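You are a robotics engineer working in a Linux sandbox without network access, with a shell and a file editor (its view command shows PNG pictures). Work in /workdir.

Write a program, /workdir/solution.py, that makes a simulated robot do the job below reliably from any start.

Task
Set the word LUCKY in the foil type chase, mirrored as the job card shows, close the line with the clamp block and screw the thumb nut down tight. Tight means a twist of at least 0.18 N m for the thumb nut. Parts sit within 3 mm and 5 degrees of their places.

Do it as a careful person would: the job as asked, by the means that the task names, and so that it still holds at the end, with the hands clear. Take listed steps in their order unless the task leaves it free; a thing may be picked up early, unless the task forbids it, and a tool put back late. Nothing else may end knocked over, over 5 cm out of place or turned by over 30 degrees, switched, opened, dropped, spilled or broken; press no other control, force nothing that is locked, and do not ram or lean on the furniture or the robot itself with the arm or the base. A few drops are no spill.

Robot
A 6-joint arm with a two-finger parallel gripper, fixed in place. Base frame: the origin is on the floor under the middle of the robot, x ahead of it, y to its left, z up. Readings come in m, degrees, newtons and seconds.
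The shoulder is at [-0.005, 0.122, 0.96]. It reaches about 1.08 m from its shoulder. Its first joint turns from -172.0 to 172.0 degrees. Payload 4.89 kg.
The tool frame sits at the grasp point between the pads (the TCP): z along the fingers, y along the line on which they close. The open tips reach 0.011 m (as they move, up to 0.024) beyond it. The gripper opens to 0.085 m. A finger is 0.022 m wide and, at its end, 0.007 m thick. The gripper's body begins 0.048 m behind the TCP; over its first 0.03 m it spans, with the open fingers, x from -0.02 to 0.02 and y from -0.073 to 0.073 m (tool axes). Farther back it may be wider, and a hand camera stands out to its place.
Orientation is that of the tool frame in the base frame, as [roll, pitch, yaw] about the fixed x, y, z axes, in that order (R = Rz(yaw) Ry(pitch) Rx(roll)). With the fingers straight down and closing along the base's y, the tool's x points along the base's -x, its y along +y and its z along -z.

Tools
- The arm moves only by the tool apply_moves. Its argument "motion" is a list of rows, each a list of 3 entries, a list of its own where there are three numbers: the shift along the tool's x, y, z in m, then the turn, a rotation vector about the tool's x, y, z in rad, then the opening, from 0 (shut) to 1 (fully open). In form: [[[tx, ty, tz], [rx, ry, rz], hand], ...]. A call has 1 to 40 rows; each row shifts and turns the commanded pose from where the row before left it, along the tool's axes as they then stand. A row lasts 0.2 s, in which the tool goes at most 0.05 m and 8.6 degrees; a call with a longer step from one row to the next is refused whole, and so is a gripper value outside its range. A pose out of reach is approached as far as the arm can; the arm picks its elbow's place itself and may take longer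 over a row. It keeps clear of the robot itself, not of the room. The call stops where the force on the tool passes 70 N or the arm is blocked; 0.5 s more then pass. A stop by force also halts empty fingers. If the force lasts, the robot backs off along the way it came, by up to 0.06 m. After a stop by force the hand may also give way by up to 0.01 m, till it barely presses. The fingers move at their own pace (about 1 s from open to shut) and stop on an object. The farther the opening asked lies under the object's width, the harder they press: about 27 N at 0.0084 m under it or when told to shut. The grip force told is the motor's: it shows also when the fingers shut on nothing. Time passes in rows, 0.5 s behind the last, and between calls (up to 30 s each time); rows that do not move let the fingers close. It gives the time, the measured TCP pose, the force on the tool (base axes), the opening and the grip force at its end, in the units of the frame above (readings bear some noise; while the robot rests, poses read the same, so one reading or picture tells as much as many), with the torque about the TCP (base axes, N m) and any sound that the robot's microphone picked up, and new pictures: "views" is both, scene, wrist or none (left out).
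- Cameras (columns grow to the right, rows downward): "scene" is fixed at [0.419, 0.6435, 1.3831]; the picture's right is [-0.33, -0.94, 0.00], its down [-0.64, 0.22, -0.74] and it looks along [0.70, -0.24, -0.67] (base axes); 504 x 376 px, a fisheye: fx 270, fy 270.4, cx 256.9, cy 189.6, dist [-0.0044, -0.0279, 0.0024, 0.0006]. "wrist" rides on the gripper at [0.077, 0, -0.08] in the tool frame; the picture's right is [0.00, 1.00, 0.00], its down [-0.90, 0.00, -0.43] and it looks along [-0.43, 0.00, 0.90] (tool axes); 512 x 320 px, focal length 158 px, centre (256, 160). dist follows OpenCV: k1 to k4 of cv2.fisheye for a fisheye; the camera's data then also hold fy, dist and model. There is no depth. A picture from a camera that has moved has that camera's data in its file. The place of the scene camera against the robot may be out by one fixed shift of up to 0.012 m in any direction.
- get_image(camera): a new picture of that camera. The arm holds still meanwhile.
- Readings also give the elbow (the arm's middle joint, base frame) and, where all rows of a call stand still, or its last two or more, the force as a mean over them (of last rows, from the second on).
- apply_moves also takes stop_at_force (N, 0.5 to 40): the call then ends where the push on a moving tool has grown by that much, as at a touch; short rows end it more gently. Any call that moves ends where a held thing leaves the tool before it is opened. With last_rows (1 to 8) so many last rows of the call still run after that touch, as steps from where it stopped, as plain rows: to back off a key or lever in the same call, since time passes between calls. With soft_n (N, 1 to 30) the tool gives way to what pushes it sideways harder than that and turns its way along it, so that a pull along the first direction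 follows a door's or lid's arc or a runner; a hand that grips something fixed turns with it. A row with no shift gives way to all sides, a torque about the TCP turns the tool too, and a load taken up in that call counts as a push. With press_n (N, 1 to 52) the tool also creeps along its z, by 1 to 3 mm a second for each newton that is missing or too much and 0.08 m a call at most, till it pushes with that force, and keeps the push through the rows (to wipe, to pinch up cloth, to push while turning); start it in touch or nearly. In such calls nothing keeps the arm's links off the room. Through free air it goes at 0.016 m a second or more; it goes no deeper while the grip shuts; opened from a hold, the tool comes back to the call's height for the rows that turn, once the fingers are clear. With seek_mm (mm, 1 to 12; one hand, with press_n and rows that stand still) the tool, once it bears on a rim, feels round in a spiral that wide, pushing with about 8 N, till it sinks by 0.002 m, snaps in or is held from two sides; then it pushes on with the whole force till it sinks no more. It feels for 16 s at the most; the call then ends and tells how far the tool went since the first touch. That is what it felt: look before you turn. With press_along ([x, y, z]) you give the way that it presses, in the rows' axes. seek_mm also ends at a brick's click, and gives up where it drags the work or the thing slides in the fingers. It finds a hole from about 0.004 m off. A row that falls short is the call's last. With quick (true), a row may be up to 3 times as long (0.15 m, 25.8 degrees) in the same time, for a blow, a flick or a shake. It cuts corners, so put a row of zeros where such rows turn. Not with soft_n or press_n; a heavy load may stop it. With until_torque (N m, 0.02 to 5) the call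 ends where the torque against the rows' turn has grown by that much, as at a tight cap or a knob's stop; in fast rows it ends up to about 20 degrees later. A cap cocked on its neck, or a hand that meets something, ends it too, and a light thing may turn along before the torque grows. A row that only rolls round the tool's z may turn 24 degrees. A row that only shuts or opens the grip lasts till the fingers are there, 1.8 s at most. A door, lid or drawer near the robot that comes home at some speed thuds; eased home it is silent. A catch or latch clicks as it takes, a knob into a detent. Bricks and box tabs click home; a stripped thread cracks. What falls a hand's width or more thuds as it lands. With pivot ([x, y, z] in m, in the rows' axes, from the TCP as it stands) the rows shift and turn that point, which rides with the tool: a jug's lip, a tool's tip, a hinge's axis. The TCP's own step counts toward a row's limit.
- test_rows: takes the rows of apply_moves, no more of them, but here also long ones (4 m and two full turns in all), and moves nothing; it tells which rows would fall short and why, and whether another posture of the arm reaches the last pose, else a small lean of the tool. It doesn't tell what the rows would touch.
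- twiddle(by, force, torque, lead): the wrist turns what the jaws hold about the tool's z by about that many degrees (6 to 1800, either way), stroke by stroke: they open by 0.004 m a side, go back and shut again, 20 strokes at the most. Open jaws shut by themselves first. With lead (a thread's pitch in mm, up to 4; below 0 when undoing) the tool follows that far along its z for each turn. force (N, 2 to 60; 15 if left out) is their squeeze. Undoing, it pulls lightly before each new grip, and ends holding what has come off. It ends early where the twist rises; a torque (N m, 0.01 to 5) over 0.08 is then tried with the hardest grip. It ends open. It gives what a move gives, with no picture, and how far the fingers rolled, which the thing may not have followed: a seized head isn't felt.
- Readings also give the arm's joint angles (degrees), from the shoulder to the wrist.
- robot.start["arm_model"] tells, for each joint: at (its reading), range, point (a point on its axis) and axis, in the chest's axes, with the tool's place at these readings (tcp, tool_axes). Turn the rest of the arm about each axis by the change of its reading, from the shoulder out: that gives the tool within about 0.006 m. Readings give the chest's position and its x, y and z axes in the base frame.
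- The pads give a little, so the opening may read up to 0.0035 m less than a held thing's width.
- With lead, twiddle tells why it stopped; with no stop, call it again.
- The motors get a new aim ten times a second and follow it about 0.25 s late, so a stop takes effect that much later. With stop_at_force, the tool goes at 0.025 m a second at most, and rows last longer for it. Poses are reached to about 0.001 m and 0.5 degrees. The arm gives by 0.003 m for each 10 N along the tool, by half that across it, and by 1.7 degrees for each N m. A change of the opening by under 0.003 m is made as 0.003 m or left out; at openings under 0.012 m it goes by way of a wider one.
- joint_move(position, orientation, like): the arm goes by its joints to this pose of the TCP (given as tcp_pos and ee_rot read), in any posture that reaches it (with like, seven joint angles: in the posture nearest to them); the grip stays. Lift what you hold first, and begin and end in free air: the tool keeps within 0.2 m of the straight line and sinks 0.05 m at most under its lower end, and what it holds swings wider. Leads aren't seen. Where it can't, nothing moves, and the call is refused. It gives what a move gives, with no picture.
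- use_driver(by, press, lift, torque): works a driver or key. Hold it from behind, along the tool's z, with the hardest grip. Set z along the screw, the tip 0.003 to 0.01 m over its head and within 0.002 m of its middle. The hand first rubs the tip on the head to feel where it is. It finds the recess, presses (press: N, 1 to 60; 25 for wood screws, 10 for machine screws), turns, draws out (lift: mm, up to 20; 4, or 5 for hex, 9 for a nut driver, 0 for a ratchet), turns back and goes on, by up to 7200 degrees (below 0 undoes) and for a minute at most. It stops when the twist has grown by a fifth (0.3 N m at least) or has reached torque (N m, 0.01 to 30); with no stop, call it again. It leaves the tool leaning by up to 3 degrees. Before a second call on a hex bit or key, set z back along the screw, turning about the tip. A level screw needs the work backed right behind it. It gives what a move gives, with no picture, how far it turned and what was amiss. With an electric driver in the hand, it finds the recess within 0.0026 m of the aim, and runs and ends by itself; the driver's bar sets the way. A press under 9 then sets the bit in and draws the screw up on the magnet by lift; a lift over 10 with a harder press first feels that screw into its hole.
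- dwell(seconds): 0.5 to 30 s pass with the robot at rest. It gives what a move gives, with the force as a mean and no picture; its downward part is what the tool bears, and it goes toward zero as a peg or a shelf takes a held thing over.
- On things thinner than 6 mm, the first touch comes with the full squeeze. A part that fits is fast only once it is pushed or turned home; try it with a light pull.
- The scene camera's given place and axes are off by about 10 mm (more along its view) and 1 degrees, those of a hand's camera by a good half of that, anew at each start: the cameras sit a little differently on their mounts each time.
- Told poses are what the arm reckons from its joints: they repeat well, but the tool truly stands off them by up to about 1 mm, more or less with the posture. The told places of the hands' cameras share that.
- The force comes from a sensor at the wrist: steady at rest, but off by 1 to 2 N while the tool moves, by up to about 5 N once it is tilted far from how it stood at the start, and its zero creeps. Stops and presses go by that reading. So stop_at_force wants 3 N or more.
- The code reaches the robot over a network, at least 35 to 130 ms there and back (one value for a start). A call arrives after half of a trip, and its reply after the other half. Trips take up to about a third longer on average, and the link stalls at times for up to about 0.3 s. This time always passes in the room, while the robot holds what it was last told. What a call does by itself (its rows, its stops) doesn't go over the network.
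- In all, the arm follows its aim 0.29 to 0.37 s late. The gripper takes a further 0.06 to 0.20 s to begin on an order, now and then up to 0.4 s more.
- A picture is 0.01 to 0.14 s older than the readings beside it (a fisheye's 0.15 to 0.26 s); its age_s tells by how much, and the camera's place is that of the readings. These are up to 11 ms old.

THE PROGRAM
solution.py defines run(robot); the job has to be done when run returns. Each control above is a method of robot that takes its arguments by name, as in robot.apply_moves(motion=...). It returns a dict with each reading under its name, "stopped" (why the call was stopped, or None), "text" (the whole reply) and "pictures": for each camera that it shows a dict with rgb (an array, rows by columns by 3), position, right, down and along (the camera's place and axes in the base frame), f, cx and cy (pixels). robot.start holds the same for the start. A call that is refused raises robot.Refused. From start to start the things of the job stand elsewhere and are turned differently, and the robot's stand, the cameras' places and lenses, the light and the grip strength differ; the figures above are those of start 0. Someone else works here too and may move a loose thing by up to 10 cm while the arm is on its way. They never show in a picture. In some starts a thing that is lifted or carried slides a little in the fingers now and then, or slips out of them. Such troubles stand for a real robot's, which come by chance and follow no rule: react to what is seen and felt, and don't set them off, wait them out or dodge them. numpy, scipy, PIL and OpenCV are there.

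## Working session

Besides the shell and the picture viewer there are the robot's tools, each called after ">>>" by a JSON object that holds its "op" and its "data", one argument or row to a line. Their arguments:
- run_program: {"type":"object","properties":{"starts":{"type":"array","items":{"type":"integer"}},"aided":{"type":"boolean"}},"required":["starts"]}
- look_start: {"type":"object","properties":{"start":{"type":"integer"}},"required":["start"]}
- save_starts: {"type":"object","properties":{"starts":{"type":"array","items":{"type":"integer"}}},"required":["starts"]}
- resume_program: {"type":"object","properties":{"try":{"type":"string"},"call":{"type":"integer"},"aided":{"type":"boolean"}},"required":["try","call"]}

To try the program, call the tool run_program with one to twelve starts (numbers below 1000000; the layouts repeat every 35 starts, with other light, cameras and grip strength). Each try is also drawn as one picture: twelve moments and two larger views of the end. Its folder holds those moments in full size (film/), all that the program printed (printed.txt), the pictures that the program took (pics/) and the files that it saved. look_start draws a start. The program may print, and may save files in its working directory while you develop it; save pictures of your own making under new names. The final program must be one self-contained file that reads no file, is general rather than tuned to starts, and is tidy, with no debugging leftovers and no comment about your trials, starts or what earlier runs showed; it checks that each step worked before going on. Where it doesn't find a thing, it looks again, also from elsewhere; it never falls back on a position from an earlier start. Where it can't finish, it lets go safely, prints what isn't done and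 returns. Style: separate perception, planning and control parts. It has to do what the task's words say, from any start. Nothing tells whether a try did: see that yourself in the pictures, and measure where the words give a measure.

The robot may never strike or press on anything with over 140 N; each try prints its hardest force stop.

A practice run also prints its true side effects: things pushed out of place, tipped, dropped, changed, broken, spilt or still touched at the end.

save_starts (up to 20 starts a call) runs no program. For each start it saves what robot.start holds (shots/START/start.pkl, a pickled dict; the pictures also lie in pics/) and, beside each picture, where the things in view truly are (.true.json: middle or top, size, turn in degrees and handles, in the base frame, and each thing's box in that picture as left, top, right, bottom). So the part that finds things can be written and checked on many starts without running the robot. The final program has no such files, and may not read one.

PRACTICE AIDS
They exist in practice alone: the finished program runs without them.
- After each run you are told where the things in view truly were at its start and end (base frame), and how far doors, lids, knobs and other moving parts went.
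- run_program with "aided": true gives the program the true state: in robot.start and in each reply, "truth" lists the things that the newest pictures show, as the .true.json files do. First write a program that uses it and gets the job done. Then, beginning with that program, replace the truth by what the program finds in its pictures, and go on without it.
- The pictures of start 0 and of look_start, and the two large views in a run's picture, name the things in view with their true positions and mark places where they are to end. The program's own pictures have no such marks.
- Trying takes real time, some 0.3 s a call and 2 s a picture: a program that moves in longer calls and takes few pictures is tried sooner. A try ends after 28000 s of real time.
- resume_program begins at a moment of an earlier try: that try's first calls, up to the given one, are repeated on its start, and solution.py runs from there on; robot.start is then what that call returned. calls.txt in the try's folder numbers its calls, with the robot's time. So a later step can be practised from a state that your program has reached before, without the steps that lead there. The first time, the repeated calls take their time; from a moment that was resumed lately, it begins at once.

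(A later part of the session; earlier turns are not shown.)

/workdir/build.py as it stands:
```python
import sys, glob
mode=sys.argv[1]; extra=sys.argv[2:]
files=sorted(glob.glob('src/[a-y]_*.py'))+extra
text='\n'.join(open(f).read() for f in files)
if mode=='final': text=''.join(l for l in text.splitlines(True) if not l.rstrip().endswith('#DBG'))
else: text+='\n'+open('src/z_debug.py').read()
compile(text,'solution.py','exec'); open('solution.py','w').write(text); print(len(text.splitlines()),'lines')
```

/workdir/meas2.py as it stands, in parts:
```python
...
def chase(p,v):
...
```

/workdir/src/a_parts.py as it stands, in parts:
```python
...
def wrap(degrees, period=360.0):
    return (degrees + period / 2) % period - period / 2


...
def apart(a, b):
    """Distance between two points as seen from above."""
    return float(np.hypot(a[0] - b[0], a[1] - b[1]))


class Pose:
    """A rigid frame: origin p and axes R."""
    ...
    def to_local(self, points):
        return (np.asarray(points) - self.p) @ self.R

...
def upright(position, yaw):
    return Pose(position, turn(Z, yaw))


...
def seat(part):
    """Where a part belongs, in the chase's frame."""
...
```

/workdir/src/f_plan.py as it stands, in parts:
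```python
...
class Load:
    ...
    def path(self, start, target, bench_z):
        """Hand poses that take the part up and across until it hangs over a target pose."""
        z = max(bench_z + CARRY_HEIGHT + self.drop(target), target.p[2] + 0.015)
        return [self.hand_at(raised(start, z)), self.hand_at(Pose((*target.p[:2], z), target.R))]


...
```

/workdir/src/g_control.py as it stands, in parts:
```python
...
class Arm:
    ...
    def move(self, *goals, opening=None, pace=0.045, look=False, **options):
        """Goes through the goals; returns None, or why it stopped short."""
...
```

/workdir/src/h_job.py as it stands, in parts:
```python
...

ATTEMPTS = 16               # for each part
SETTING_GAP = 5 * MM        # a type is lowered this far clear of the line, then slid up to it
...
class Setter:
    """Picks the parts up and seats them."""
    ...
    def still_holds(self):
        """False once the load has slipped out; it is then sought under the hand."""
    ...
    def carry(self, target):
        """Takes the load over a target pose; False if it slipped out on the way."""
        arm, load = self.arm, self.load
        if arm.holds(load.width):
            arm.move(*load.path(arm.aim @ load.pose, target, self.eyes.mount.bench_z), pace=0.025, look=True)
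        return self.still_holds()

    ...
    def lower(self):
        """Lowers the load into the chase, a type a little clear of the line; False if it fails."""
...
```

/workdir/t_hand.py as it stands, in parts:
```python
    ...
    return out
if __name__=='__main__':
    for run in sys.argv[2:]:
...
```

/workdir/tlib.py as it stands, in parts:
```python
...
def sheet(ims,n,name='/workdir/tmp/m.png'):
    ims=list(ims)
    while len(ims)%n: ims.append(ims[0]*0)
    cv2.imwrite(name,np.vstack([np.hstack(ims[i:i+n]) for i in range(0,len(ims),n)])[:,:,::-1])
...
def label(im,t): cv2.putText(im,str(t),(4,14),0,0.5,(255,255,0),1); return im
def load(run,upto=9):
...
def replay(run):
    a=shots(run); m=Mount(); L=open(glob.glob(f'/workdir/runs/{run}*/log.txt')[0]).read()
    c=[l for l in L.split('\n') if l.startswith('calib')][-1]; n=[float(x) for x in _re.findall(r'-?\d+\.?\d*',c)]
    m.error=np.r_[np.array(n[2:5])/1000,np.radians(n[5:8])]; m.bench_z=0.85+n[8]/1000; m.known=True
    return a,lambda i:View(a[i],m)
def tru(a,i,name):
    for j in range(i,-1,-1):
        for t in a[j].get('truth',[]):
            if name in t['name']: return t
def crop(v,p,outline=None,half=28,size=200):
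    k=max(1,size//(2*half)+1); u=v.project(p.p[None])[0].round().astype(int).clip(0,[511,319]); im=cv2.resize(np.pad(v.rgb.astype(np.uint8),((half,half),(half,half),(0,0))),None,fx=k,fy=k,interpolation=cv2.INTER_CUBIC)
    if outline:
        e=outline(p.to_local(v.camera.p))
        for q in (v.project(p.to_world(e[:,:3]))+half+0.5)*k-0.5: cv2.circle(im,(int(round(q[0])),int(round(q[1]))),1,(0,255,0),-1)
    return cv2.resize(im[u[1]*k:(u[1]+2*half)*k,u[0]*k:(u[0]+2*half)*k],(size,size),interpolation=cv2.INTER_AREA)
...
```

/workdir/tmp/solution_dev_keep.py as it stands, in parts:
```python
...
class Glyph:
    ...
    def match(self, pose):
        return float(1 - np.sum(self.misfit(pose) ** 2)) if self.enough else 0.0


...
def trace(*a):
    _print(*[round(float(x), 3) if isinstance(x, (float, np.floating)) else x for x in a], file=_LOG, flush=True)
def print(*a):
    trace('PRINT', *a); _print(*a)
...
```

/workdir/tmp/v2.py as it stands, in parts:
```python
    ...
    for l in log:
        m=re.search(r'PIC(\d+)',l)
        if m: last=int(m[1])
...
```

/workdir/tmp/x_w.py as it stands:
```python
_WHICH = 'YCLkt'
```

```bash
cd /workdir && sed -i 's/^ATTEMPTS = 16 /ATTEMPTS = 24 /' src/h_job.py && python - <<'E'
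import glob,re,numpy as np
for r in sorted(glob.glob('runs/0[12]*_start*')):
    try: L=open(r+'/log.txt').read().split('\n')
    except: continue
    if any('DROP' in l for l in L): continue
    ch=None; pk=None
    for i,l in enumerate(L):
        if l.startswith('settle'): ch=np.array([float(x) for x in re.findall(r'-?\d+\.\d*',l)[:2]])
        m=re.match(r'\s+#\d+ apply +\d+ t (\S+) \[(.*?)\]',l)
        if m: t=float(m[1]); p=np.array([float(x) for x in m[2].split()])
        if l.startswith('pick'): pk=(t,p)
        if 'held thing left' in l and pk:
            print(r[5:],[x for x in L[i+1:i+3] if 'SLIP' in x][:1] and L[i+1][8:20],'dt %.1f'%(t-pk[0]),'moved %.0f'%np.linalg.norm(p-pk[1]),'z',p[2],'to chase %.0f'%np.linalg.norm(p[:2]-ch), re.search(r'in row \d+',l)[0], l.split()[2])
E
```

```text
016_start25 letter K [63 dt 4.6 moved 275 z 948.0 to chase 57 in row 15 16
016_start25 letter C [48 dt 3.3 moved 107 z 948.2 to chase 217 in row 7 16
016_start33 letter Y [67 dt 5.2 moved 152 z 935.0 to chase 57 in row 3 3
020_start21 letter U [77 dt 3.3 moved 83 z 948.5 to chase 99 in row 6 11
020_start21 letter U [79 dt 2.7 moved 54 z 947.9 to chase 136 in row 4 11
020_start21 thumb nut [6 dt 5.2 moved 100 z 940.6 to chase 171 in row 14 30
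020_start25 letter U [58 dt 3.1 moved 98 z 948.2 to chase 117 in row 7 12
020_start9 letter L [84 dt 3.7 moved 102 z 947.5 to chase 121 in row 7 14
020_start9 thumb nut [6 dt 3.2 moved 63 z 940.8 to chase 70 in row 5 32
021_start25 letter C [63 dt 4.7 moved 250 z 947.5 to chase 66 in row 14 16
021_start25 thumb nut [7 dt 2.6 moved 62 z 939.7 to chase 78 in row 5 17
022_start10 letter Y [76 dt 2.9 moved 63 z 948.5 to chase 136 in row 5 9
022_start20 letter C [77 dt 3.3 moved 90 z 948.1 to chase 229 in row 7 16
022_start20 clamp block  dt 4.2 moved 121 z 939.5 to chase 204 in row 8 12
023_start22 thumb nut [6 dt 3.5 moved 27 z 940.6 to chase 59 in row 6 32
023_start22 thumb nut [6 dt 3.5 moved 27 z 939.8 to chase 60 in row 7 32
023_start22 thumb nut [6 dt 3.8 moved 26 z 939.7 to chase 64 in row 7 32
023_start22 thumb nut [6 dt 5.7 moved 28 z 940.3 to chase 63 in row 19 32
023_start22 thumb nut [6 dt 9.2 moved 30 z 939.4 to chase 58 in row 34 34
023_start22 .11  0.08 27 dt 14.4 moved 29 z 940.1 to chase 62 in row 5 5
023_start22 thumb nut [6 dt 3.3 moved 25 z 939.8 to chase 65 in row 6 32
023_start22 thumb nut [6 dt 7.0 moved 27 z 939.8 to chase 62 in row 23 33
023_start22 [] dt 10.6 moved 100 z 987.6 to chase 18 in row 6 10
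023_start22 .16  0.77 19 dt 15.0 moved 17 z 932.0 to chase 48 in row 5 5
023_start22 [] dt 10.7 moved 108 z 992.8 to chase 32 in row 7 10
023_start22 [] dt 469.6 moved 673 z 976.0 to chase 719 in row 3 20
023_start27 letter Y [68 dt 3.4 moved 85 z 947.8 to chase 138 in row 6 10
023_start31 letter L [81 dt 3.1 moved 58 z 948.4 to chase 156 in row 5 12
023_start34 letter U [73 dt 3.8 moved 159 z 948.8 to chase 89 in row 10 14
023_start34 clamp block  dt 2.9 moved 67 z 948.3 to chase 237 in row 5 14
029_start22 thumb nut [  dt 220.5 moved 91 z 938.8 to chase 196 in row 8 9
029_start22 49 [1.5, -1. dt 2.8 moved 20 z 901.6 to chase 158 in row 5 5
029_start22 thumb nut [5 dt 4.6 moved 62 z 940.2 to chase 160 in row 4 34
```

```bash
cd /workdir && cat > tmp/x_drop3.py <<'E'
_dropped = set()
_lower = Setter.lower
def _drop_lower(s):
    arm, eyes, part = s.arm, s.eyes, s.load.form
    if part in _dropped or part.name[-1] not in _WHICH: return _lower(s)
    _dropped.add(part)
    rng = np.random.default_rng(int(abs(eyes.mount.error[0] * 1e8)) + len(_dropped))
    pose = arm.aim @ s.load.pose; goal = eyes.chase @ seat(part)
    d = max(0, rng.uniform(-0.015, 0.045))
    share = 1 - d / apart(pose.p, goal.p)
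    if rng.uniform() < 0.5: yshare = share
    else: yshare = max(0, 1 - 3 * (1 - share))
    place = pose.p + (goal.p - pose.p) * share
    if s.carry(upright((*place[:2], goal.p[2]), pose.yaw + wrap(goal.yaw - pose.yaw) * yshare)):
        arm.move(opening=0.05); arm.move(opening=0); s.still_holds()
        t = [t for t in arm.reading.get('truth', []) if t['name'].startswith(part.name.lower())]
        trace('DROPPED', part.name, 'd', d * 1000, [(eyes.chase.to_local(np.array(x['centre'])) * 1000, round(wrap(x['yaw'] - eyes.chase.yaw)), x['tilt']) for x in t])
    return False
Setter.lower = _drop_lower
E
echo "_WHICH = 'kt'" > tmp/x_w.py; python build.py dev tmp/x_w.py tmp/x_drop3.py; cat sm.py
```

```text
1778 lines
"""sm.py RUN : one line per start with the noteworthy events"""
import sys,glob,re,pickle,numpy as np
for d in sorted(glob.glob(f'runs/{sys.argv[1]}*'),key=lambda d:int(d.split('start')[1])):
    L=open(d+'/log.txt').read().split('\n'); ev=[]
    f=lambda p:[l for l in L if l.startswith(p)]
    short=lambda l:re.sub(r'letter |clamp |thumb ','',l).split()[1]
    ev+=['SLIP:'+short(l) for l in f('SLIPPED')]
    ev+=[f"{m[2]}:{m[1]}" for l in f('plan') if (m:=re.match(r'plan \w+ (\w+) .* (move|tip) ',l))]
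    ev+=['short%.0f'%float(l.split()[1]) for l in f('pick') if float(l.split()[1])>2]
    ev+=['lost:'+short(l) for l in f('track') if float(l.split()[-1])<0.5]
    ev+=['hand:%s%.2f'%(short(l),float(l.split()[-1])) for l in f('inhand') if float(l.split()[-1])<0.65]
    ev+=['follow%.2f'%float(l.split()[-1]) for l in f('follow') if float(l.split()[-1])<0.5]
    ev+=['seen:%s%.2f'%(short(l),float(l.split()[-1])) for l in f('seated') if float(l.split()[-1])<0.6 and 'clamp' not in l]
    sc=f('screw'); 
    print(d[5:],'plans',len(f('plan')),'lowers',len(f('lower')),'pics',sum('PIC' in l for l in L),'run',sc[-1].split()[1:3] if sc else None,f('cpu')[0][:7] if f('cpu') else '',' '.join(ev),'|',(f('PRINT') or [''])[-1][6:40])
```

>>> {"op": "run_program", "data": {
  "starts": [144,133,159,105,106,107],
  "aided": true
}}

```text
start 144: the program ran to its end; ended at 1232 s after 446 calls; force stops 1, the hardest at 76 N; side effects: none; picture: runs/030_start144/film.png
truly, at the start (base frame, m): letter y type middle [0.793, 0.116, 0.872], turned -124.0 degrees; letter k type middle [0.909, 0.173, 0.872], turned -124.0 degrees; letter c type middle [0.856, 0.209, 0.872], turned -124.0 degrees; letter u type middle [0.74, 0.151, 0.872], turned -124.0 degrees; letter l type middle [0.846, 0.08, 0.872], turned -124.0 degrees; clamp block middle [0.491, -0.116, 0.859], turned 24.0 degrees; thumb nut middle [0.451, -0.205, 0.858], turned 34.0 degrees; type chase middle [0.622, 0.021, 0.87], turned -135.0 degrees; job card middle [0.697, -0.093, 0.875], turned -133.0 degrees; letter v type middle [0.802, 0.244, 0.872], turned -124.0 degrees
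truly, at the end (base frame, m): ribbon reel middle [0.212, -0.495, 0.864], turned 82.0 degrees; ribbon winder reel table middle [0.435, -0.583, 0.87], turned to 0.0 degrees (shut 0.0, open 360.0)
truly, parts that move: jewel case lid turns from 0 (shut) to 98 (open) degrees: -0 at the start, -0 to -0 on the way, -0 at the end; ring case lid turns from 0 (shut) to 98 (open) degrees: -0 at the start, -0 to -0 on the way, -0 at the end; ribbon winder reel table turns from 0 (shut) to 360 (open) degrees: 0 at the start, 0 to 0 on the way, 0 at the end
Not done: thumb nut (the thumb nut was not found).

start 133: the program ran to its end; ended at 1052 s after 403 calls; force stops 10, the hardest at 114 N; side effects: none; picture: runs/030_start133/film.png
truly, at the start (base frame, m): letter y type middle [0.848, 0.197, 0.872], turned -120.0 degrees; letter k type middle [0.96, 0.262, 0.872], turned -120.0 degrees; letter c type middle [0.905, 0.294, 0.872], turned -120.0 degrees; letter u type middle [0.793, 0.229, 0.872], turned -120.0 degrees; letter l type middle [0.904, 0.165, 0.872], turned -120.0 degrees; clamp block middle [0.542, -0.125, 0.859], turned 161.0 degrees; thumb nut middle [0.649, -0.127, 0.858], turned -94.0 degrees; type chase middle [0.693, 0.092, 0.87], turned -135.0 degrees; job card middle [0.767, -0.011, 0.875], turned -135.0 degrees; type board middle [0.876, 0.245, 0.855], turned -120.0 degrees; letter v type middle [0.849, 0.326, 0.872], turned -120.0 degrees
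truly, at the end (base frame, m): letter y type middle [0.743, 0.142, 0.878], turned -135.0 degrees; letter k type middle [0.728, 0.127, 0.878], turned -135.0 degrees; letter c type middle [0.714, 0.112, 0.878], turned -135.0 degrees; letter u type middle [0.7, 0.099, 0.878], turned -136.0 degrees; letter l type middle [0.687, 0.085, 0.878], turned -135.0 degrees; clamp block middle [0.661, 0.059, 0.875], turned -135.0 degrees; thumb nut middle [0.706, 0.025, 0.864], turned 35.0 degrees
truly, parts that move: ribbon winder reel table turns from 0 (shut) to 360 (open) degrees: 0 at the start, 0 to 0 on the way, 0 at the end; jewel case lid turns from 0 (shut) to 98 (open) degrees: -0 at the start, -0 to -0 on the way, -0 at the end; ring case lid turns from 0 (shut) to 98 (open) degrees: -0 at the start, -0 to -0 on the way, -0 at the end
Not done: thumb nut (the thumb nut was not found).

start 159: the program ran to its end; ended at 576 s after 214 calls; force stops 0; side effects: none; picture: runs/030_start159/film.png
truly, at the start (base frame, m): letter y type middle [0.811, 0.248, 0.872], turned -143.0 degrees; letter k type middle [0.939, 0.264, 0.872], turned -143.0 degrees; letter c type middle [0.901, 0.315, 0.872], turned -143.0 degrees; letter u type middle [0.773, 0.299, 0.872], turned -143.0 degrees; letter l type middle [0.85, 0.197, 0.872], turned -143.0 degrees; clamp block middle [0.527, -0.045, 0.859], turned -176.0 degrees; thumb nut middle [0.477, -0.001, 0.858], turned 143.0 degrees
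truly, at the end (base frame, m): letter y type middle [0.708, 0.177, 0.878], turned -135.0 degrees; letter k type middle [0.693, 0.162, 0.878], turned -135.0 degrees; letter c type middle [0.678, 0.148, 0.878], turned -135.0 degrees; letter u type middle [0.665, 0.134, 0.878], turned -135.0 degrees; letter l type middle [0.652, 0.121, 0.878], turned -135.0 degrees; clamp block middle [0.625, 0.095, 0.875], turned -135.0 degrees; thumb nut middle [0.616, 0.086, 0.893], turned -35.0 degrees; type chase middle [0.657, 0.127, 0.87], turned -135.0 degrees; letter t type middle [0.895, 0.23, 0.872], turned -143.0 degrees; type board middle [0.856, 0.282, 0.855], turned -143.0 degrees; job card middle [0.742, 0.026, 0.875], turned -138.0 degrees; letter v type middle [0.863, 0.366, 0.872], turned -143.0 degrees; star bow middle [0.877, 0.014, 0.862], turned 45.0 degrees; jewel case lid middle [1.025, 0.078, 0.889], turned to -0.0 degrees (shut 0.0, open 98.0); jewel case middle [1.025, 0.078, 0.864], turned -135.0 degrees; star bow middle [0.94, -0.049, 0.862], turned 45.0 degrees
truly, parts that move: jewel case lid turns from 0 (shut) to 98 (open) degrees: -0 at the start, -0 to -0 on the way, -0 at the end; ring case lid turns from 0 (shut) to 98 (open) degrees: -0 at the start, -0 to -0 on the way, -0 at the end; ribbon winder reel table turns from 0 (shut) to 360 (open) degrees: 0 at the start, 0 to 0 on the way, 0 at the end
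Done: the word is set, the line closed and the nut tight.

start 105: the program ran to its end; ended at 645 s after 240 calls; force stops 0; side effects: none; picture: runs/030_start105/film.png
truly, at the start (base frame, m): letter y type middle [0.848, 0.135, 0.872], turned -117.0 degrees; letter k type middle [0.956, 0.206, 0.872], turned -117.0 degrees; letter c type middle [0.899, 0.235, 0.872], turned -117.0 degrees; letter u type middle [0.791, 0.164, 0.872], turned -117.0 degrees; letter l type middle [0.905, 0.106, 0.872], turned -117.0 degrees; clamp block middle [0.551, -0.078, 0.859], turned -79.0 degrees; thumb nut middle [0.511, -0.155, 0.858], turned -180.0 degrees; type chase middle [0.693, 0.021, 0.87], turned -135.0 degrees
truly, at the end (base frame, m): letter y type middle [0.743, 0.071, 0.878], turned -135.0 degrees; letter k type middle [0.728, 0.056, 0.878], turned -135.0 degrees; letter c type middle [0.714, 0.042, 0.878], turned -135.0 degrees; letter u type middle [0.7, 0.028, 0.878], turned -135.0 degrees; letter l type middle [0.687, 0.015, 0.878], turned -135.0 degrees; clamp block middle [0.66, -0.011, 0.875], turned -135.0 degrees; thumb nut middle [0.652, -0.02, 0.893], turned 162.0 degrees; type chase middle [0.693, 0.021, 0.87], turned -135.0 degrees; job card middle [0.713, -0.133, 0.875], turned -140.0 degrees; star bow middle [0.912, -0.092, 0.862], turned 45.0 degrees; type board middle [0.873, 0.185, 0.855], turned -117.0 degrees; gift box middle [0.792, -0.297, 0.878], turned -135.0 degrees; letter t type middle [0.93, 0.156, 0.872], turned -117.0 degrees; letter v type middle [0.842, 0.264, 0.872], turned -117.0 degrees; star bow middle [0.976, -0.156, 0.862], turned 45.0 degrees; gift box lid middle [0.693, -0.396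, 0.86], turned -135.0 degrees
truly, parts that move: ribbon winder reel table turns from 0 (shut) to 360 (open) degrees: 0 at the start, 0 to 0 on the way, 0 at the end; jewel case lid turns from 0 (shut) to 98 (open) degrees: -0 at the start, -0 to -0 on the way, -0 at the end; ring case lid turns from 0 (shut) to 98 (open) degrees: -0 at the start, -0 to -0 on the way, -0 at the end
Done: the word is set, the line closed and the nut tight.

start 106: the program ran to its end; ended at 1323 s after 514 calls; force stops 9, the hardest at 120 N; side effects: none; picture: runs/030_start106/film.png
truly, at the start (base frame, m): letter y type middle [0.847, 0.144, 0.872], turned -129.0 degrees; letter k type middle [0.967, 0.192, 0.872], turned -129.0 degrees; letter c type middle [0.917, 0.232, 0.872], turned -129.0 degrees; letter u type middle [0.797, 0.184, 0.872], turned -129.0 degrees; letter l type middle [0.897, 0.104, 0.872], turned -129.0 degrees; clamp block middle [0.552, -0.245, 0.859], turned -152.0 degrees; thumb nut middle [0.585, -0.092, 0.858], turned -138.0 degrees; type chase middle [0.693, 0.021, 0.87], turned -135.0 degrees; job card middle [0.719, -0.13, 0.875], turned -136.0 degrees; type board middle [0.882, 0.188, 0.855], turned -129.0 degrees; letter v type middle [0.867, 0.272, 0.872], turned -129.0 degrees; letter t type middle [0.932, 0.148, 0.872], turned -129.0 degrees
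truly, at the end (base frame, m): clamp block middle [0.661, -0.011, 0.875], turned -135.0 degrees; ribbon reel middle [0.283, -0.495, 0.864], turned 82.0 degrees
truly, parts that move: jewel case lid turns from 0 (shut) to 98 (open) degrees: -0 at the start, -0 to -0 on the way, -0 at the end; ribbon winder reel table turns from 0 (shut) to 360 (open) degrees: 0 at the start, 0 to 0 on the way, 0 at the end; ring case lid turns from 0 (shut) to 98 (open) degrees: -0 at the start, -0 to -0 on the way, -0 at the end
Not done: thumb nut (the thumb nut was not found).

start 107: the program ran to its end; ended at 1004 s after 356 calls; force stops 3, the hardest at 89 N; side effects: chase nut on the floor; picture: runs/030_start107/film.png
truly, at the start (base frame, m): letter y type middle [0.738, 0.215, 0.872], turned -136.0 degrees; letter k type middle [0.863, 0.246, 0.872], turned -136.0 degrees; letter c type middle [0.819, 0.292, 0.872], turned -136.0 degrees; letter u type middle [0.694, 0.261, 0.872], turned -136.0 degrees; letter l type middle [0.782, 0.168, 0.872], turned -136.0 degrees; clamp block middle [0.414, -0.15, 0.859], turned -88.0 degrees; thumb nut middle [0.562, 0.144, 0.858], turned 173.0 degrees; type chase middle [0.622, 0.092, 0.87], turned -135.0 degrees; job card middle [0.704, -0.019, 0.875], turned -135.0 degrees; type board middle [0.778, 0.253, 0.855], turned -136.0 degrees; letter t type middle [0.823, 0.207, 0.872], turned -136.0 degrees; letter v type middle [0.775, 0.338, 0.872], turned -136.0 degrees
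truly, at the end (base frame, m): letter y type middle [0.672, 0.142, 0.878], turned -135.0 degrees; letter k type middle [0.657, 0.127, 0.878], turned -135.0 degrees; letter c type middle [0.643, 0.113, 0.878], turned -135.0 degrees; letter u type middle [0.629, 0.099, 0.878], turned -135.0 degrees; letter l type middle [0.616, 0.086, 0.878], turned -135.0 degrees; clamp block middle [0.59, 0.06, 0.875], turned -135.0 degrees; ribbon winder reel table middle [0.435, -0.513, 0.87], turned to 0.0 degrees (shut 0.0, open 360.0)
truly, parts that move: ribbon winder reel table turns from 0 (shut) to 360 (open) degrees: 0 at the start, 0 to 0 on the way, 0 at the end; jewel case lid turns from 0 (shut) to 98 (open) degrees: -0 at the start, -0 to -0 on the way, -0 at the end
Not done: thumb nut (the thumb nut was not found).
```

```bash
cd /workdir && python sm.py 030; for s in 144 133 159 105 106 107; do echo "== $s"; awk '/^DROPPED/{f=1} f' runs/030_start$s/log.txt | grep -E "^(DROPPED|plan|pick|lift|lower|seek|screw|aside|SLIPPED|PRINT|push)|stopped in row" | grep -v "it sank" | sed -E 's/ t [0-9.]+ / /; s/T \[.*\] op/op/; s/; the commanded.*//; s/array//g' | cut -c1-190 | head -40; done
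```

```text
030_start105 plans 11 lowers 10 pics 74 run ['2022.0', 'True'] cpu 91. SLIP:block SLIP:nut move:block | Done: the word is set, the line cl
030_start106 plans 14 lowers 6 pics 206 run None cpu 546 SLIP:Y SLIP:Y SLIP:block SLIP:nut tip:Y move:block short5 short2 lost:L hand:K0.55 | Not done: thumb nut (the thumb nut
030_start107 plans 8 lowers 6 pics 147 run None cpu 425 SLIP:block SLIP:nut | Not done: thumb nut (the thumb nut
030_start133 plans 10 lowers 6 pics 164 run None cpu 427 SLIP:block SLIP:nut move:block move:block hand:K0.38 | Not done: thumb nut (the thumb nut
030_start144 plans 12 lowers 6 pics 185 run None cpu 569 SLIP:block SLIP:nut SLIP:nut tip:nut tip:nut tip:nut tip:nut short14 short37 lost:nut lost:nut | Not done: thumb nut (the thumb nut
030_start159 plans 10 lowers 9 pics 67 run ['1866.0', 'True'] cpu 84. SLIP:block SLIP:nut move:block hand:K0.49 hand:block0.58 seen:Y-1.38 | Done: the word is set, the line cl
== 144
DROPPED clamp block d 16.272 [(([128.19,  -5.97,   9.26]), 38, 0)]
plan clamp block 0 [528.42 -62.24 859.24] 0 seat [10.   0.  26.4] 0.0 0.0 0.037
pick -0.142
lift -0.405 [-0.5, 0.5, -2.4]
lower clamp block 0.0 0.0 err [-0.03  0.49  1.66] 0.136 T [ 0.01  0.01 -0.01]
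push 0.813 [ 3.81 -0.59 -3.1 ]
plan thumb nut 0 [ 451.51 -203.37  857.74] 0 seat [ 0.   0.  20.8] 0.0 0.0 0.04
pick -0.044
lift 0.012 [-0.3, 0.0, -1.3]
SLIPPED thumb nut [569.4 -35.3 940.5]
DROPPED thumb nut d 19.561 [(([123.08,  -5.75,   8.26]), 52, 180)]
plan thumb nut 180 [531.22 -59.9  857.74] 0 tip [ 5.03  0.   20.03] 0.0 -24.0 0.04
plan thumb nut 180 [531.36 -59.97 857.74] 0 tip [ 2.52  4.36 20.03] 60.0 -24.0 0.04
pick 13.88
plan thumb nut 90 [531.69 -58.51 854.4 ] 47 tip [ 9.6   0.   19.03] 0.0 -24.0 0.033
pick 36.711
plan thumb nut 180 [531.43 -59.83 857.74] 0 tip [ 2.52  4.36 20.03] 60.0 -24.0 0.04
pick 0.121
lift 0.268 [-1.3, 1.0, -1.5]
   #258 apply 40 [537.9 -60.2 952.3] [179.8  21.3  36.8] F [-1.1  1.5 -0.6] op 0.0  stopped in row 5: the held thing left the tool
SLIPPED thumb nut [537.9 -60.2 952.3]
   #438 apply 27 [ 579.1 -836.8  957.3] [178.4  40.  145.1] F [-2.9  9.2  1.3] op 51.6 PIC182 stops so far: 1, the hardest at 76 N stopped in row 27: the force on the tool passed its limit a
   #440 apply 7 [ 578.  -831.3  956.2] [178.6  39.7 135.8] F [-6.8  7.5 -1.7] op 47.1 PIC183 stops so far: 1, the hardest at 76 N stopped in row 3: the held thing left the tool
PRINT Not done: thumb nut (the thumb nut was not found).
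== 133
DROPPED clamp block d 37.539 [(([169.7 ,   2.64,   9.05]), -176, 180)]
plan clamp block 0 [575.45 -26.38 857.47] 7 move [ 0.   0.  22.6] 0.0 0.0 0.037
pick -0.018
lift 0.288 [-0.3, -0.1, -3.2]
aside move [582.7  -21.83 859.45] 12.861
plan clamp block 0 [581.72 -21.2  854.25] 13 move [ 0.   0.  22.6] 0.0 0.0 0.037
pick 0.252
lift 0.294 [0.1, -0.3, -3.6]
aside move [580.85 -20.71 859.45] 12.553
plan clamp block 0 [581.32 -17.11 859.45] 0 seat [ 0.   0.  26.4] 0.0 0.0 0.037
pick 0.346
lift 0.323 [-0.3, 0.6, -2.4]
lower clamp block 0.0 0.0 err [-0.05  0.13 -0.1 ] 0.293 T [-0.04  0.04  0.01]
push 1.564 [ 0.14 -0.28 -1.9 ]
plan thumb nut 0 [ 649.14 -125.69  857.95] 0 seat [ 0.   0.  20.8] 0.0 0.0 0.04
pick 0.249
lift 0.033 [0.2, 0.2, -1.4]
SLIPPED thumb nut [652.1  47.2 940.4]
DROPPED thumb nut d 5.125 [(([39.2 , 58.23, 14.05]), 170, 90)]
   #332 apply 9 [ 377.3 -805.7  990.5] [-179.9   23.3  111.6] F [ 0.7 -0.1 -0.2] op 40.0 PIC130 stops so far: 1, the hardest at 113 N stopped in row 9: the force on the tool passed its limit
   #338 apply 8 [ 203.9 -817.1  962.4] [-177.5   19.6   99.5] F [4.2 6.8 2.3] op 36.8 PIC133 stops so far: 2, the hardest at 113 N stopped in row 8: the force on the tool passed its limit at
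   #340 apply 9 [ 197.7 -803.2  960.7] [-175.8   18.2  113.6] F [ 3.4  6.7 -0.3] op 36.8 PIC134 stops so far: 3, the hardest at 113 N stopped in row 4: the force on the tool passed its limit
   #342 apply 12 [ 151.3 -806.9  960.6] [-175.3   15.7   58.9] F [2.1 3.6 1.9] op 36.5 PIC135 stops so far: 4, the hardest at 113 N stopped in row 10: the force on the tool passed its limit 
   #346 apply 11 [ 103.2 -783.3  959.9] [179.4  15.7 117.4] F [-0.7  4.6  0.4] op 40.3 PIC137 stops so far: 5, the hardest at 113 N stopped in row 7: the force on the tool passed its limit a
   #348 apply 12 [ 112.6 -790.   960.2] [178.2  17.5  72.6] F [2.9 6.2 2.1] op 40.3 PIC138 stops so far: 6, the hardest at 113 N stopped in row 9: the force on the tool passed its limit at 8
   #350 apply 29 [ 102.7 -762.6  963.8] [177.   -8.7 154.8] F [-1.2 10.8 15.9] op 43.2 PIC139 stops so far: 7, the hardest at 113 N stopped in row 17: the force on the tool passed its limit 
   #352 apply 31 [ 104.3 -737.4  959.4] [179.7 -17.6  44.8] F [ 4.1  0.9 -1.2] op 40.3 PIC140 stops so far: 8, the hardest at 113 N stopped in row 19: the force on the tool passed its limit 
   #356 apply 26 [  95.4 -775.2  966.9] [-178.4   29.4  139. ] F [-2.9 -4.7 -1.9] op 51.2 PIC142 stops so far: 9, the hardest at 114 N stopped in row 3: the force on the tool passed its limi
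   #386 apply 39 [ 673.3 -735.   966.1] [-179.3  -35.   -12.5] F [ 0.4  1.9 -1.3] op 36.5 PIC157 stops so far: 10, the hardest at 114 N stopped in row 39: the force on the tool passed its li
PRINT Not done: thumb nut (the thumb nut was not found).
== 159
DROPPED clamp block d 28.62 [(([154.12,  62.36,  12.26]), -6, 15)]
plan clamp block 0 [593.58 -28.77 861.73] 17 move [ 0.   0.  22.6] 0.0 0.0 0.037
pick -0.29
lift -0.026 [1.3, -1.3, -2.7]
aside move [557.81 -67.39 859.24] 11.567
plan clamp block 0 [558.49 -67.96 859.24] 0 seat [ 0.   0.  26.4] 0.0 0.0 0.037
pick -0.042
lift 0.122 [0.0, 0.1, -2.2]
lower clamp block 0.0 0.0 err [-0.19  0.19 -0.  ] 0.005 T [-0.06 -0.05  0.02]
push 0.095 [ 0.64  0.21 -2.3 ]
plan thumb nut 0 [476.81  -3.31 857.74] 0 seat [ 0.   0.  20.8] 0.0 0.0 0.04
pick -0.25
lift -0.18 [0.0, 0.0, -1.0]
SLIPPED thumb nut [616.3  85.2 940.5]
DROPPED thumb nut d 0 [(([151.85,   2.44,   8.26]), -131, 0)]
plan thumb nut 0 [552.5   15.41 857.74] 0 seat [ 0.   0.  20.8] 0.0 0.0 0.04
pick 0.158
lift -0.139 [-0.2, 0.0, -1.0]
lower thumb nut 0.0 0.0 err [-0.21  0.32  5.1 ] -0.037 T [-0.06 -0.04  0.01]
seek [0.07 0.32 4.9 ]
screw 1866.0 True [616.3  86.9 914.7]
PRINT Done: the word is set, the line closed and the nut tight.
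== 105
DROPPED clamp block d 32.331 [(([  50.24, -102.17,    8.44]), -97, 180)]
plan clamp block 0 [584.52  60.09 860.06] 0 seat [ 0.   0.  26.4] 0.0 0.0 0.037
pick -0.358
lift -0.263 [-0.2, 0.2, -2.2]
lower clamp block 0.0 0.0 err [ 0.2  -0.11  0.1 ] 0.032 T [ 0.03  0.04 -0.01]
push 0.69 [ 3.25 -0.85 -1.9 ]
plan thumb nut 0 [ 510.73 -153.66  858.56] 0 seat [ 0.   0.  20.8] 0.0 0.0 0.04
pick -0.157
lift -0.059 [-0.2, -0.5, -1.2]
SLIPPED thumb nut [632.2 -39.7 940.8]
DROPPED thumb nut d 29.025 [(([183.9 ,  -9.5 ,   7.44]), -154, 0)]
plan thumb nut 0 [ 555.96 -100.08  858.56] 0 seat [ 0.   0.  20.8] 0.0 0.0 0.04
pick 0.039
lift 0.339 [-0.2, 0.0, -0.9]
lower thumb nut 0.0 0.0 err [ 0.01 -0.04  4.8 ] 0.001 T [ 0.04 -0.01  0.  ]
seek [ 0.29 -0.18  4.3 ]
screw 2022.0 True [651.5 -19.5 914.1]
PRINT Done: the word is set, the line closed and the nut tight.
== 106
DROPPED thumb nut d 27.525 [(([140.29,   0.02,  14.37]), -89, 90)]
   #428 apply 17 [ 410.5 -704.4  963.5] [-179.8  -11.8  117.9] F [-4.6 -4.6  3.5] op 42.5 PIC164 hardest press of base, trunk or arm so far: 79 N stops so far: 2, the hardest at 89 N stopped
   #432 apply 4 [ 379.5 -700.   962.9] [177.3  13.5 114. ] F [ 4.1 12.6  5.2] op 45.6 PIC166 hardest press of base, trunk or arm so far: 79 N stops so far: 3, the hardest at 89 N stopped in 
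   #434 apply 9 [ 378.7 -699.   962.5] [178.3  12.6 117. ] F [-2.2 12.   4.7] op 44.9 PIC167 hardest press of base, trunk or arm so far: 79 N stops so far: 4, the hardest at 95 N stopped in 
   #436 apply 9 [ 385.9 -704.6  962. ] [178.5  11.8 102.4] F [12.   7.2 -0.7] op 46.8 PIC168 hardest press of base, trunk or arm so far: 79 N stops so far: 5, the hardest at 107 N stopped in
   #438 apply 27 [ 382.3 -699.5  964.2] [179.    7.6 115.3] F [2.7 5.  5.5] op 41.3 PIC169 hardest press of base, trunk or arm so far: 79 N stops so far: 5, the hardest at 107 N stopped in r
   #440 apply 26 [ 387.9 -693.7  966.2] [177.7  -7.1  77.9] F [6.9 7.  1.5] op 42.7 PIC170 hardest press of base, trunk or arm so far: 79 N stops so far: 6, the hardest at 107 N stopped in r
   #442 apply 16 [ 392.5 -705.5  967.7] [178.   -2.   87.5] F [ 6.6 -7.   1. ] op 38.9 PIC171 hardest press of base, trunk or arm so far: 79 N stops so far: 6, the hardest at 107 N stopped i
   #446 apply 32 [ 402.2 -768.5  975.5] [-179.9   30.9   73.7] F [0.8 2.7 2.4] op 40.3 PIC173 hardest press of base, trunk or arm so far: 79 N stops so far: 7, the hardest at 107 N stopped i
   #450 apply 8 [ 382.7 -687.2  978.8] [-179.4  -13.3  114.3] F [-0.7 -0.7  1. ] op 38.4 PIC175 hardest press of base, trunk or arm so far: 79 N stops so far: 8, the hardest at 118 N stopped
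   #506 apply 5 [ 268.5 -789.2  953.6] [-179.5   -5.8   97.3] F [  1.2 -27.1  -4.9] op 38.4 PIC203 hardest press of base, trunk or arm so far: 79 N stops so far: 9, the hardest at 120 N stop
   #508 apply 12 [ 271.  -792.8  960.8] [179.8  -7.8 102.7] F [-1.7 -6.3  1.5] op 38.9 PIC204 hardest press of base, trunk or arm so far: 79 N stops so far: 10, the hardest at 120 N stopped 
PRINT Not done: thumb nut (the thumb nut was not found).
== 107
DROPPED clamp block d 20.305 [(([134.91,  -1.07,   8.02]), -17, 0)]
plan clamp block 0 [527.96  -1.34 860.48] 0 seat [ 0.   0.  26.4] 0.0 0.0 0.037
pick -0.079
lift -0.124 [0.0, 0.1, -2.5]
lower clamp block 0.0 0.0 err [ 0.57 -0.08  0.  ] 0.17 T [-0.02 -0.02  0.02]
push 0.776 [ 1.98  0.15 -0.9 ]
plan thumb nut 0 [562.66 144.84 858.98] 0 seat [ 0.   0.  20.8] 0.0 0.0 0.04
pick 0.123
lift -0.071 [0.1, -0.1, -0.9]
SLIPPED thumb nut [580.3  55.4 942. ]
DROPPED thumb nut d 4.317 [(([ 573.6 , -469.13, -836.98]), -166, 90)]
   #342 apply 9 [ 555.9 -793.8  970.8] [-179.1   29.6  122. ] F [-7.4  2.6  2.2] op 42.9 PIC141 stops so far: 1, the hardest at 70 N stopped in row 9: the force on the tool passed its limit 
   #344 apply 28 [ 549.6 -792.7  973.6] [-177.8   21.6  142.2] F [-4.1  1.2  0.6] op 38.3 PIC142 stops so far: 1, the hardest at 70 N stopped in row 5: the held thing left the tool
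   #348 apply 29 [ 556.3 -739.3  960.2] [-179.7   14.3   92.4] F [ 4.4 -1.3  8.6] op 44.6 PIC144 stops so far: 2, the hardest at 89 N stopped in row 24: the force on the tool passed its limi
   #352 apply 30 [ 525.7 -759.   951.8] [179.2  25.8 129. ] F [-1.4 -1.1 -0.4] op 39.6 PIC146 stops so far: 3, the hardest at 89 N stopped in row 30: the force on the tool passed its limit a
PRINT Not done: thumb nut (the thumb nut was not found).
```

```bash
cd /workdir && cat > tmp/v3.py <<'E'
import sys; sys.path.insert(0,'/workdir')
from tlib import *
import re
def after_slip(run,name,n=6,which=-1):
    a,V=replay(run); L=open(glob.glob(f'/workdir/runs/{run}*/log.txt')[0]).read().split('\n')
    k=[i for i,l in enumerate(L) if l.startswith('SLIPPED '+name)][which]
    pics=[int(m[1]) for l in L[k:] if (m:=re.search(r'PIC(\d+)',l))]
    return a,V,pics,L[k:]
if __name__=='__main__':
    ims=[]
    for run in sys.argv[1:]:
        a,V,pics,L=after_slip(run,'thumb')
        seen=[i for i in pics if any('thumb' in t['name'] for t in a[i].get('truth',[]))]
        print(run,'pics',pics[0],pics[-1],'nut in view',seen[:30],[ (t['centre'],t['yaw'],t['tilt']) for i in seen[:1]+seen[-1:] for t in a[i]['truth'] if 'thumb' in t['name']])
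        for i in (seen[1:7]+[seen[-1]]*6)[:6]:
            t=tru(a,i,'thumb'); ims.append(label(crop(V(i),Pose(t['centre']),None,half=40,size=240),f'{run[-3:]} {i}'))
        print('\n'.join(l[:170] for l in L if l.startswith(('sight','  solve')))[:2200].replace('array',''))
    sheet(ims,6)
E
python tmp/v3.py 030_start133 030_start106 030_start144
```

```text
030_start133 pics 65 164 nut in view [65, 66, 67, 68, 69, 70, 71, 73, 75, 76, 79, 80, 81, 82, 83, 84, 88, 90, 92, 93, 94, 95, 96, 98, 101, 102, 103, 104, 105, 106] [([0.706, 0.025, 0.864], 35.0, 90), ([0.706, 0.025, 0.864], 35.0, 90)]
sightings thumb nut [(([828.,  45., 858.]), 0, 0.4), (([757.,  41., 858.]), 0, 0.36), (([716., -58., 884.]), 0, 0.31)]
sightings thumb nut [(([720., -53., 884.]), 0, 0.34), (([703.,  32., 858.]), 180, 0.32), (([825.,  46., 858.]), 0, 0.31)]
sightings thumb nut [(([798.,  46., 884.]), 0, 0.28), (([811.,  17., 858.]), 0, 0.27), (([725., 126., 871.]), 0, 0.27)]
  solve [28. 28. 16.] 0 [700.29  31.   857.95] -15.6 ground 1.112 tilt 0.0 0.17
  solve [16. 28. 28.] 90 [702.74  24.29 847.9 ] -129.1 ground -15.227 tilt 34.663 0.274
  solve [28. 28. 16.] 180 [703.19  31.89 857.95] -17.9 ground 0.574 tilt 0.0 0.201
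sightings thumb nut [(([718., -62., 884.]), 0, 0.42), (([759., -24., 890.]), 90, 0.25), (([704.,  28., 871.]), 180, 0.24)]
sightings thumb nut [(([839.,  56., 858.]), 0, 0.46), (([706.,  29., 864.]), 90, 0.33), (([704., -65., 884.]), 0, 0.29)]
sightings thumb nut [(([828.,  47., 858.]), 0, 0.37), (([703.,  31., 871.]), 180, 0.3), (([716., -54., 884.]), 0, 0.2)]
  solve [28. 28. 16.] 0 [699.73  29.51 867.01] -37.7 ground 9.054 tilt 0.0 0.115
  solve [16. 28. 28.] 90 [706.35  27.75 863.95] 126.2 ground 1.253 tilt 0.0 0.299
  solve [28. 28. 16.] 180 [703.39  31.38 866.73] 71.8 ground 8.773 tilt 0.0 0.227
sightings thumb nut [(([827.,  46., 858.]), 0, 0.33), (([804.,  14., 858.]), 0, 0.31), (([870., -15., 884.]), 0, 0.27)]
sightings thumb nut [(([779.,  -3., 871.]), 180, 0.29), (([800.,   9., 890.]), 90, 0.24), (([701.,  30., 858.]), 0, 0.21)]
  solve [28. 28. 16.] 0 [829.11  47.11 865.8 ] -27.1 ground 7.843 tilt 0.0 0.156
  solve [16. 28. 28.] 90 [818.72  39.58 863.95] 10.3 ground -12.072 tilt 0.0 0.086
  solve [28. 28. 16.] 180 [828.47  39.98 863.72] -72.3 ground 5.769 tilt 0.0 0.042
sightings thumb nut [(([ 677., -332.,  858.]), 0, 0.48), (([709., -65., 871.]), 0, 0.45), (([660.,  60., 884.]), 0, 0.27)]
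sightings thumb nut [(([690.,  87., 890.]), 90, 0.23), (([702.,  37., 864.]), 90, 0.23), (([706., 105., 871.]), 180, 0.17)]
sightings thumb nut [(([697., -48., 884.]), 0, 0.28), (([698.,  33., 858.]), 180, 
030_start106 pics 97 206 nut in view [97, 98, 99, 100, 101, 102, 104, 107, 108, 109, 110, 111, 112, 113, 114, 115, 116, 117, 120, 124, 125, 126, 127, 128, 129, 130, 131, 132, 133, 137] [([0.593, -0.077, 0.864], 136.0, 90), ([0.593, -0.077, 0.864], 136.0, 90)]
sightings thumb nut [(([589., -80., 858.]), 0, 0.59), (([780., -77., 858.]), 0, 0.51), (([ 714., -135.,  884.]), 0, 0.49)]
sightings thumb nut [(([592., -76., 864.]), 90, 0.41), (([666.,  -4., 871.]), 0, 0.36), (([647., -23., 871.]), 0, 0.35)]
sightings thumb nut [(([688., -94., 858.]), 0, 0.49), (([ 665., -102.,  871.]), 0, 0.39), (([ 656., -176.,  871.]), 0, 0.36)]
sightings thumb nut [(([ 734., -132.,  864.]), 90, 0.81), (([ 718., -145.,  864.]), 90, 0.37), (([694.,  20., 884.]), 0, 0.33)]
sightings thumb nut [(([ 726., -125.,  877.]), 90, 0.51), (([ 717., -142.,  858.]), 0, 0.45), (([ 753., -101.,  858.]), 180, 0.38)]
sightings thumb nut [(([ 712., -140.,  877.]), 90, 0.47), (([782., -73., 858.]), 0, 0.43), (([ 761., -104.,  858.]), 0, 0.36)]
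  solve [28. 28. 16.] 0 [ 730.83 -123.76  876.27] -11.1 ground 18.641 tilt 0.0 0.089
  solve [16. 28. 28.] 90 [ 730.18 -124.12  865.89] -136.7 ground 8.673 tilt 10.218 0.349
  solve [28. 28. 16.] 180 [ 730.4  -123.86  881.9 ] 45.2 ground 24.27 tilt 0.0 0.174
sightings thumb nut [(([ 723., -137.,  858.]), 0, 0.47), (([772., -78., 871.]), 0, 0.42), (([ 725., -132.,  890.]), 90, 0.25)]
  solve [28. 28. 16.] 0 [ 717.95 -138.77  870.28] -60.2 ground 12.658 tilt 0.0 0.209
  solve [16. 28. 28.] 90 [ 723.51 -136.94  863.63] -152.8 ground 2.321 tilt 0.0 0.148
  solve [28. 28. 16.] 180 [ 730.09 -123.73  870.03] 19.2 ground 12.404 tilt 0.0 0.193
sightings thumb nut [(([ 747., -107.,  858.]), 180, 0.45), (([ 730., -124.,  864.]), 90, 0.4), (([ 719., -134.,  890.]), 90, 0.36)]
sightings thumb nut [(([ 707., -137.,  890.]), 90, 0.64), (([781., -74., 858.]), 0, 0.35), (([ 733., -129.,  864.]), 90, 0.32)]
sightings thumb nut [(([ 729., -125.,  864.]), 90, 0.62), (([ 718., -142.,  858.]), 0, 0.42), (([ 753., -101.,  858.]), 180, 0.41)]
  solve [28. 28. 16.] 0 [ 731.13 -123.11  876.48] -63.3 ground 18.857 tilt 0.0 0.101
  solve [16. 28. 28.] 90 [ 729.19 -126.07  873.42] 46.2 ground 7.038 tilt 8.039 0.683
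  solve [28. 28. 16.] 180 [ 730.82 -122.91  882.29] -71.7 ground 24.661 tilt 0.0 0.184

030_start144 pics 93 185 nut in view [] []Traceback (most recent call last):
  File "/workdir/tmp/v3.py", line 15, in <module>
    for i in (seen[1:7]+[seen[-1]]*6)[:6]:
                         ~~~~^^^^
IndexError: list index out of range
```

View /workdir/tmp/m.png

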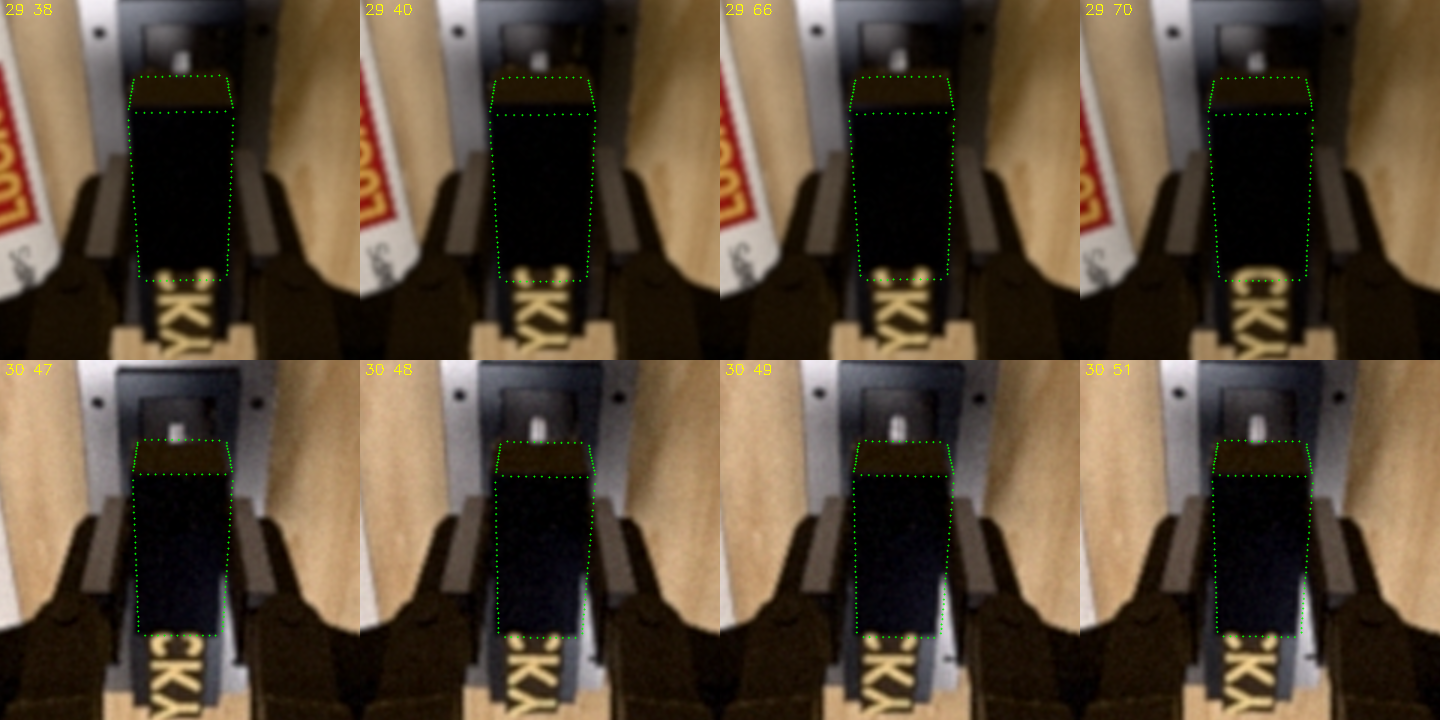

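```bash
cd /workdir && cat > tmp/v4.py <<'E'
import sys; sys.path.insert(0,'/workdir'); sys.path.insert(0,'/workdir/tmp')
from v3 import *
ims=[]
for run in ('030_start133','030_start106'):
    a,V,pics,L=after_slip(run,'thumb')
    seen=[i for i in pics if any('thumb' in t['name'] for t in a[i].get('truth',[]))]
    seen=sorted(seen,key=lambda i:np.linalg.norm(V(i).camera.p-tru(a,i,'thumb')['centre']))[:12]
    for i in seen:
        t=tru(a,i,'thumb'); ims.append(label(crop(V(i),Pose(t['centre']),None,half=30,size=240),f'{run[-3:]} {i}'))
sheet(ims,6)
E
python tmp/v4.py
```

```text
(no output)
```

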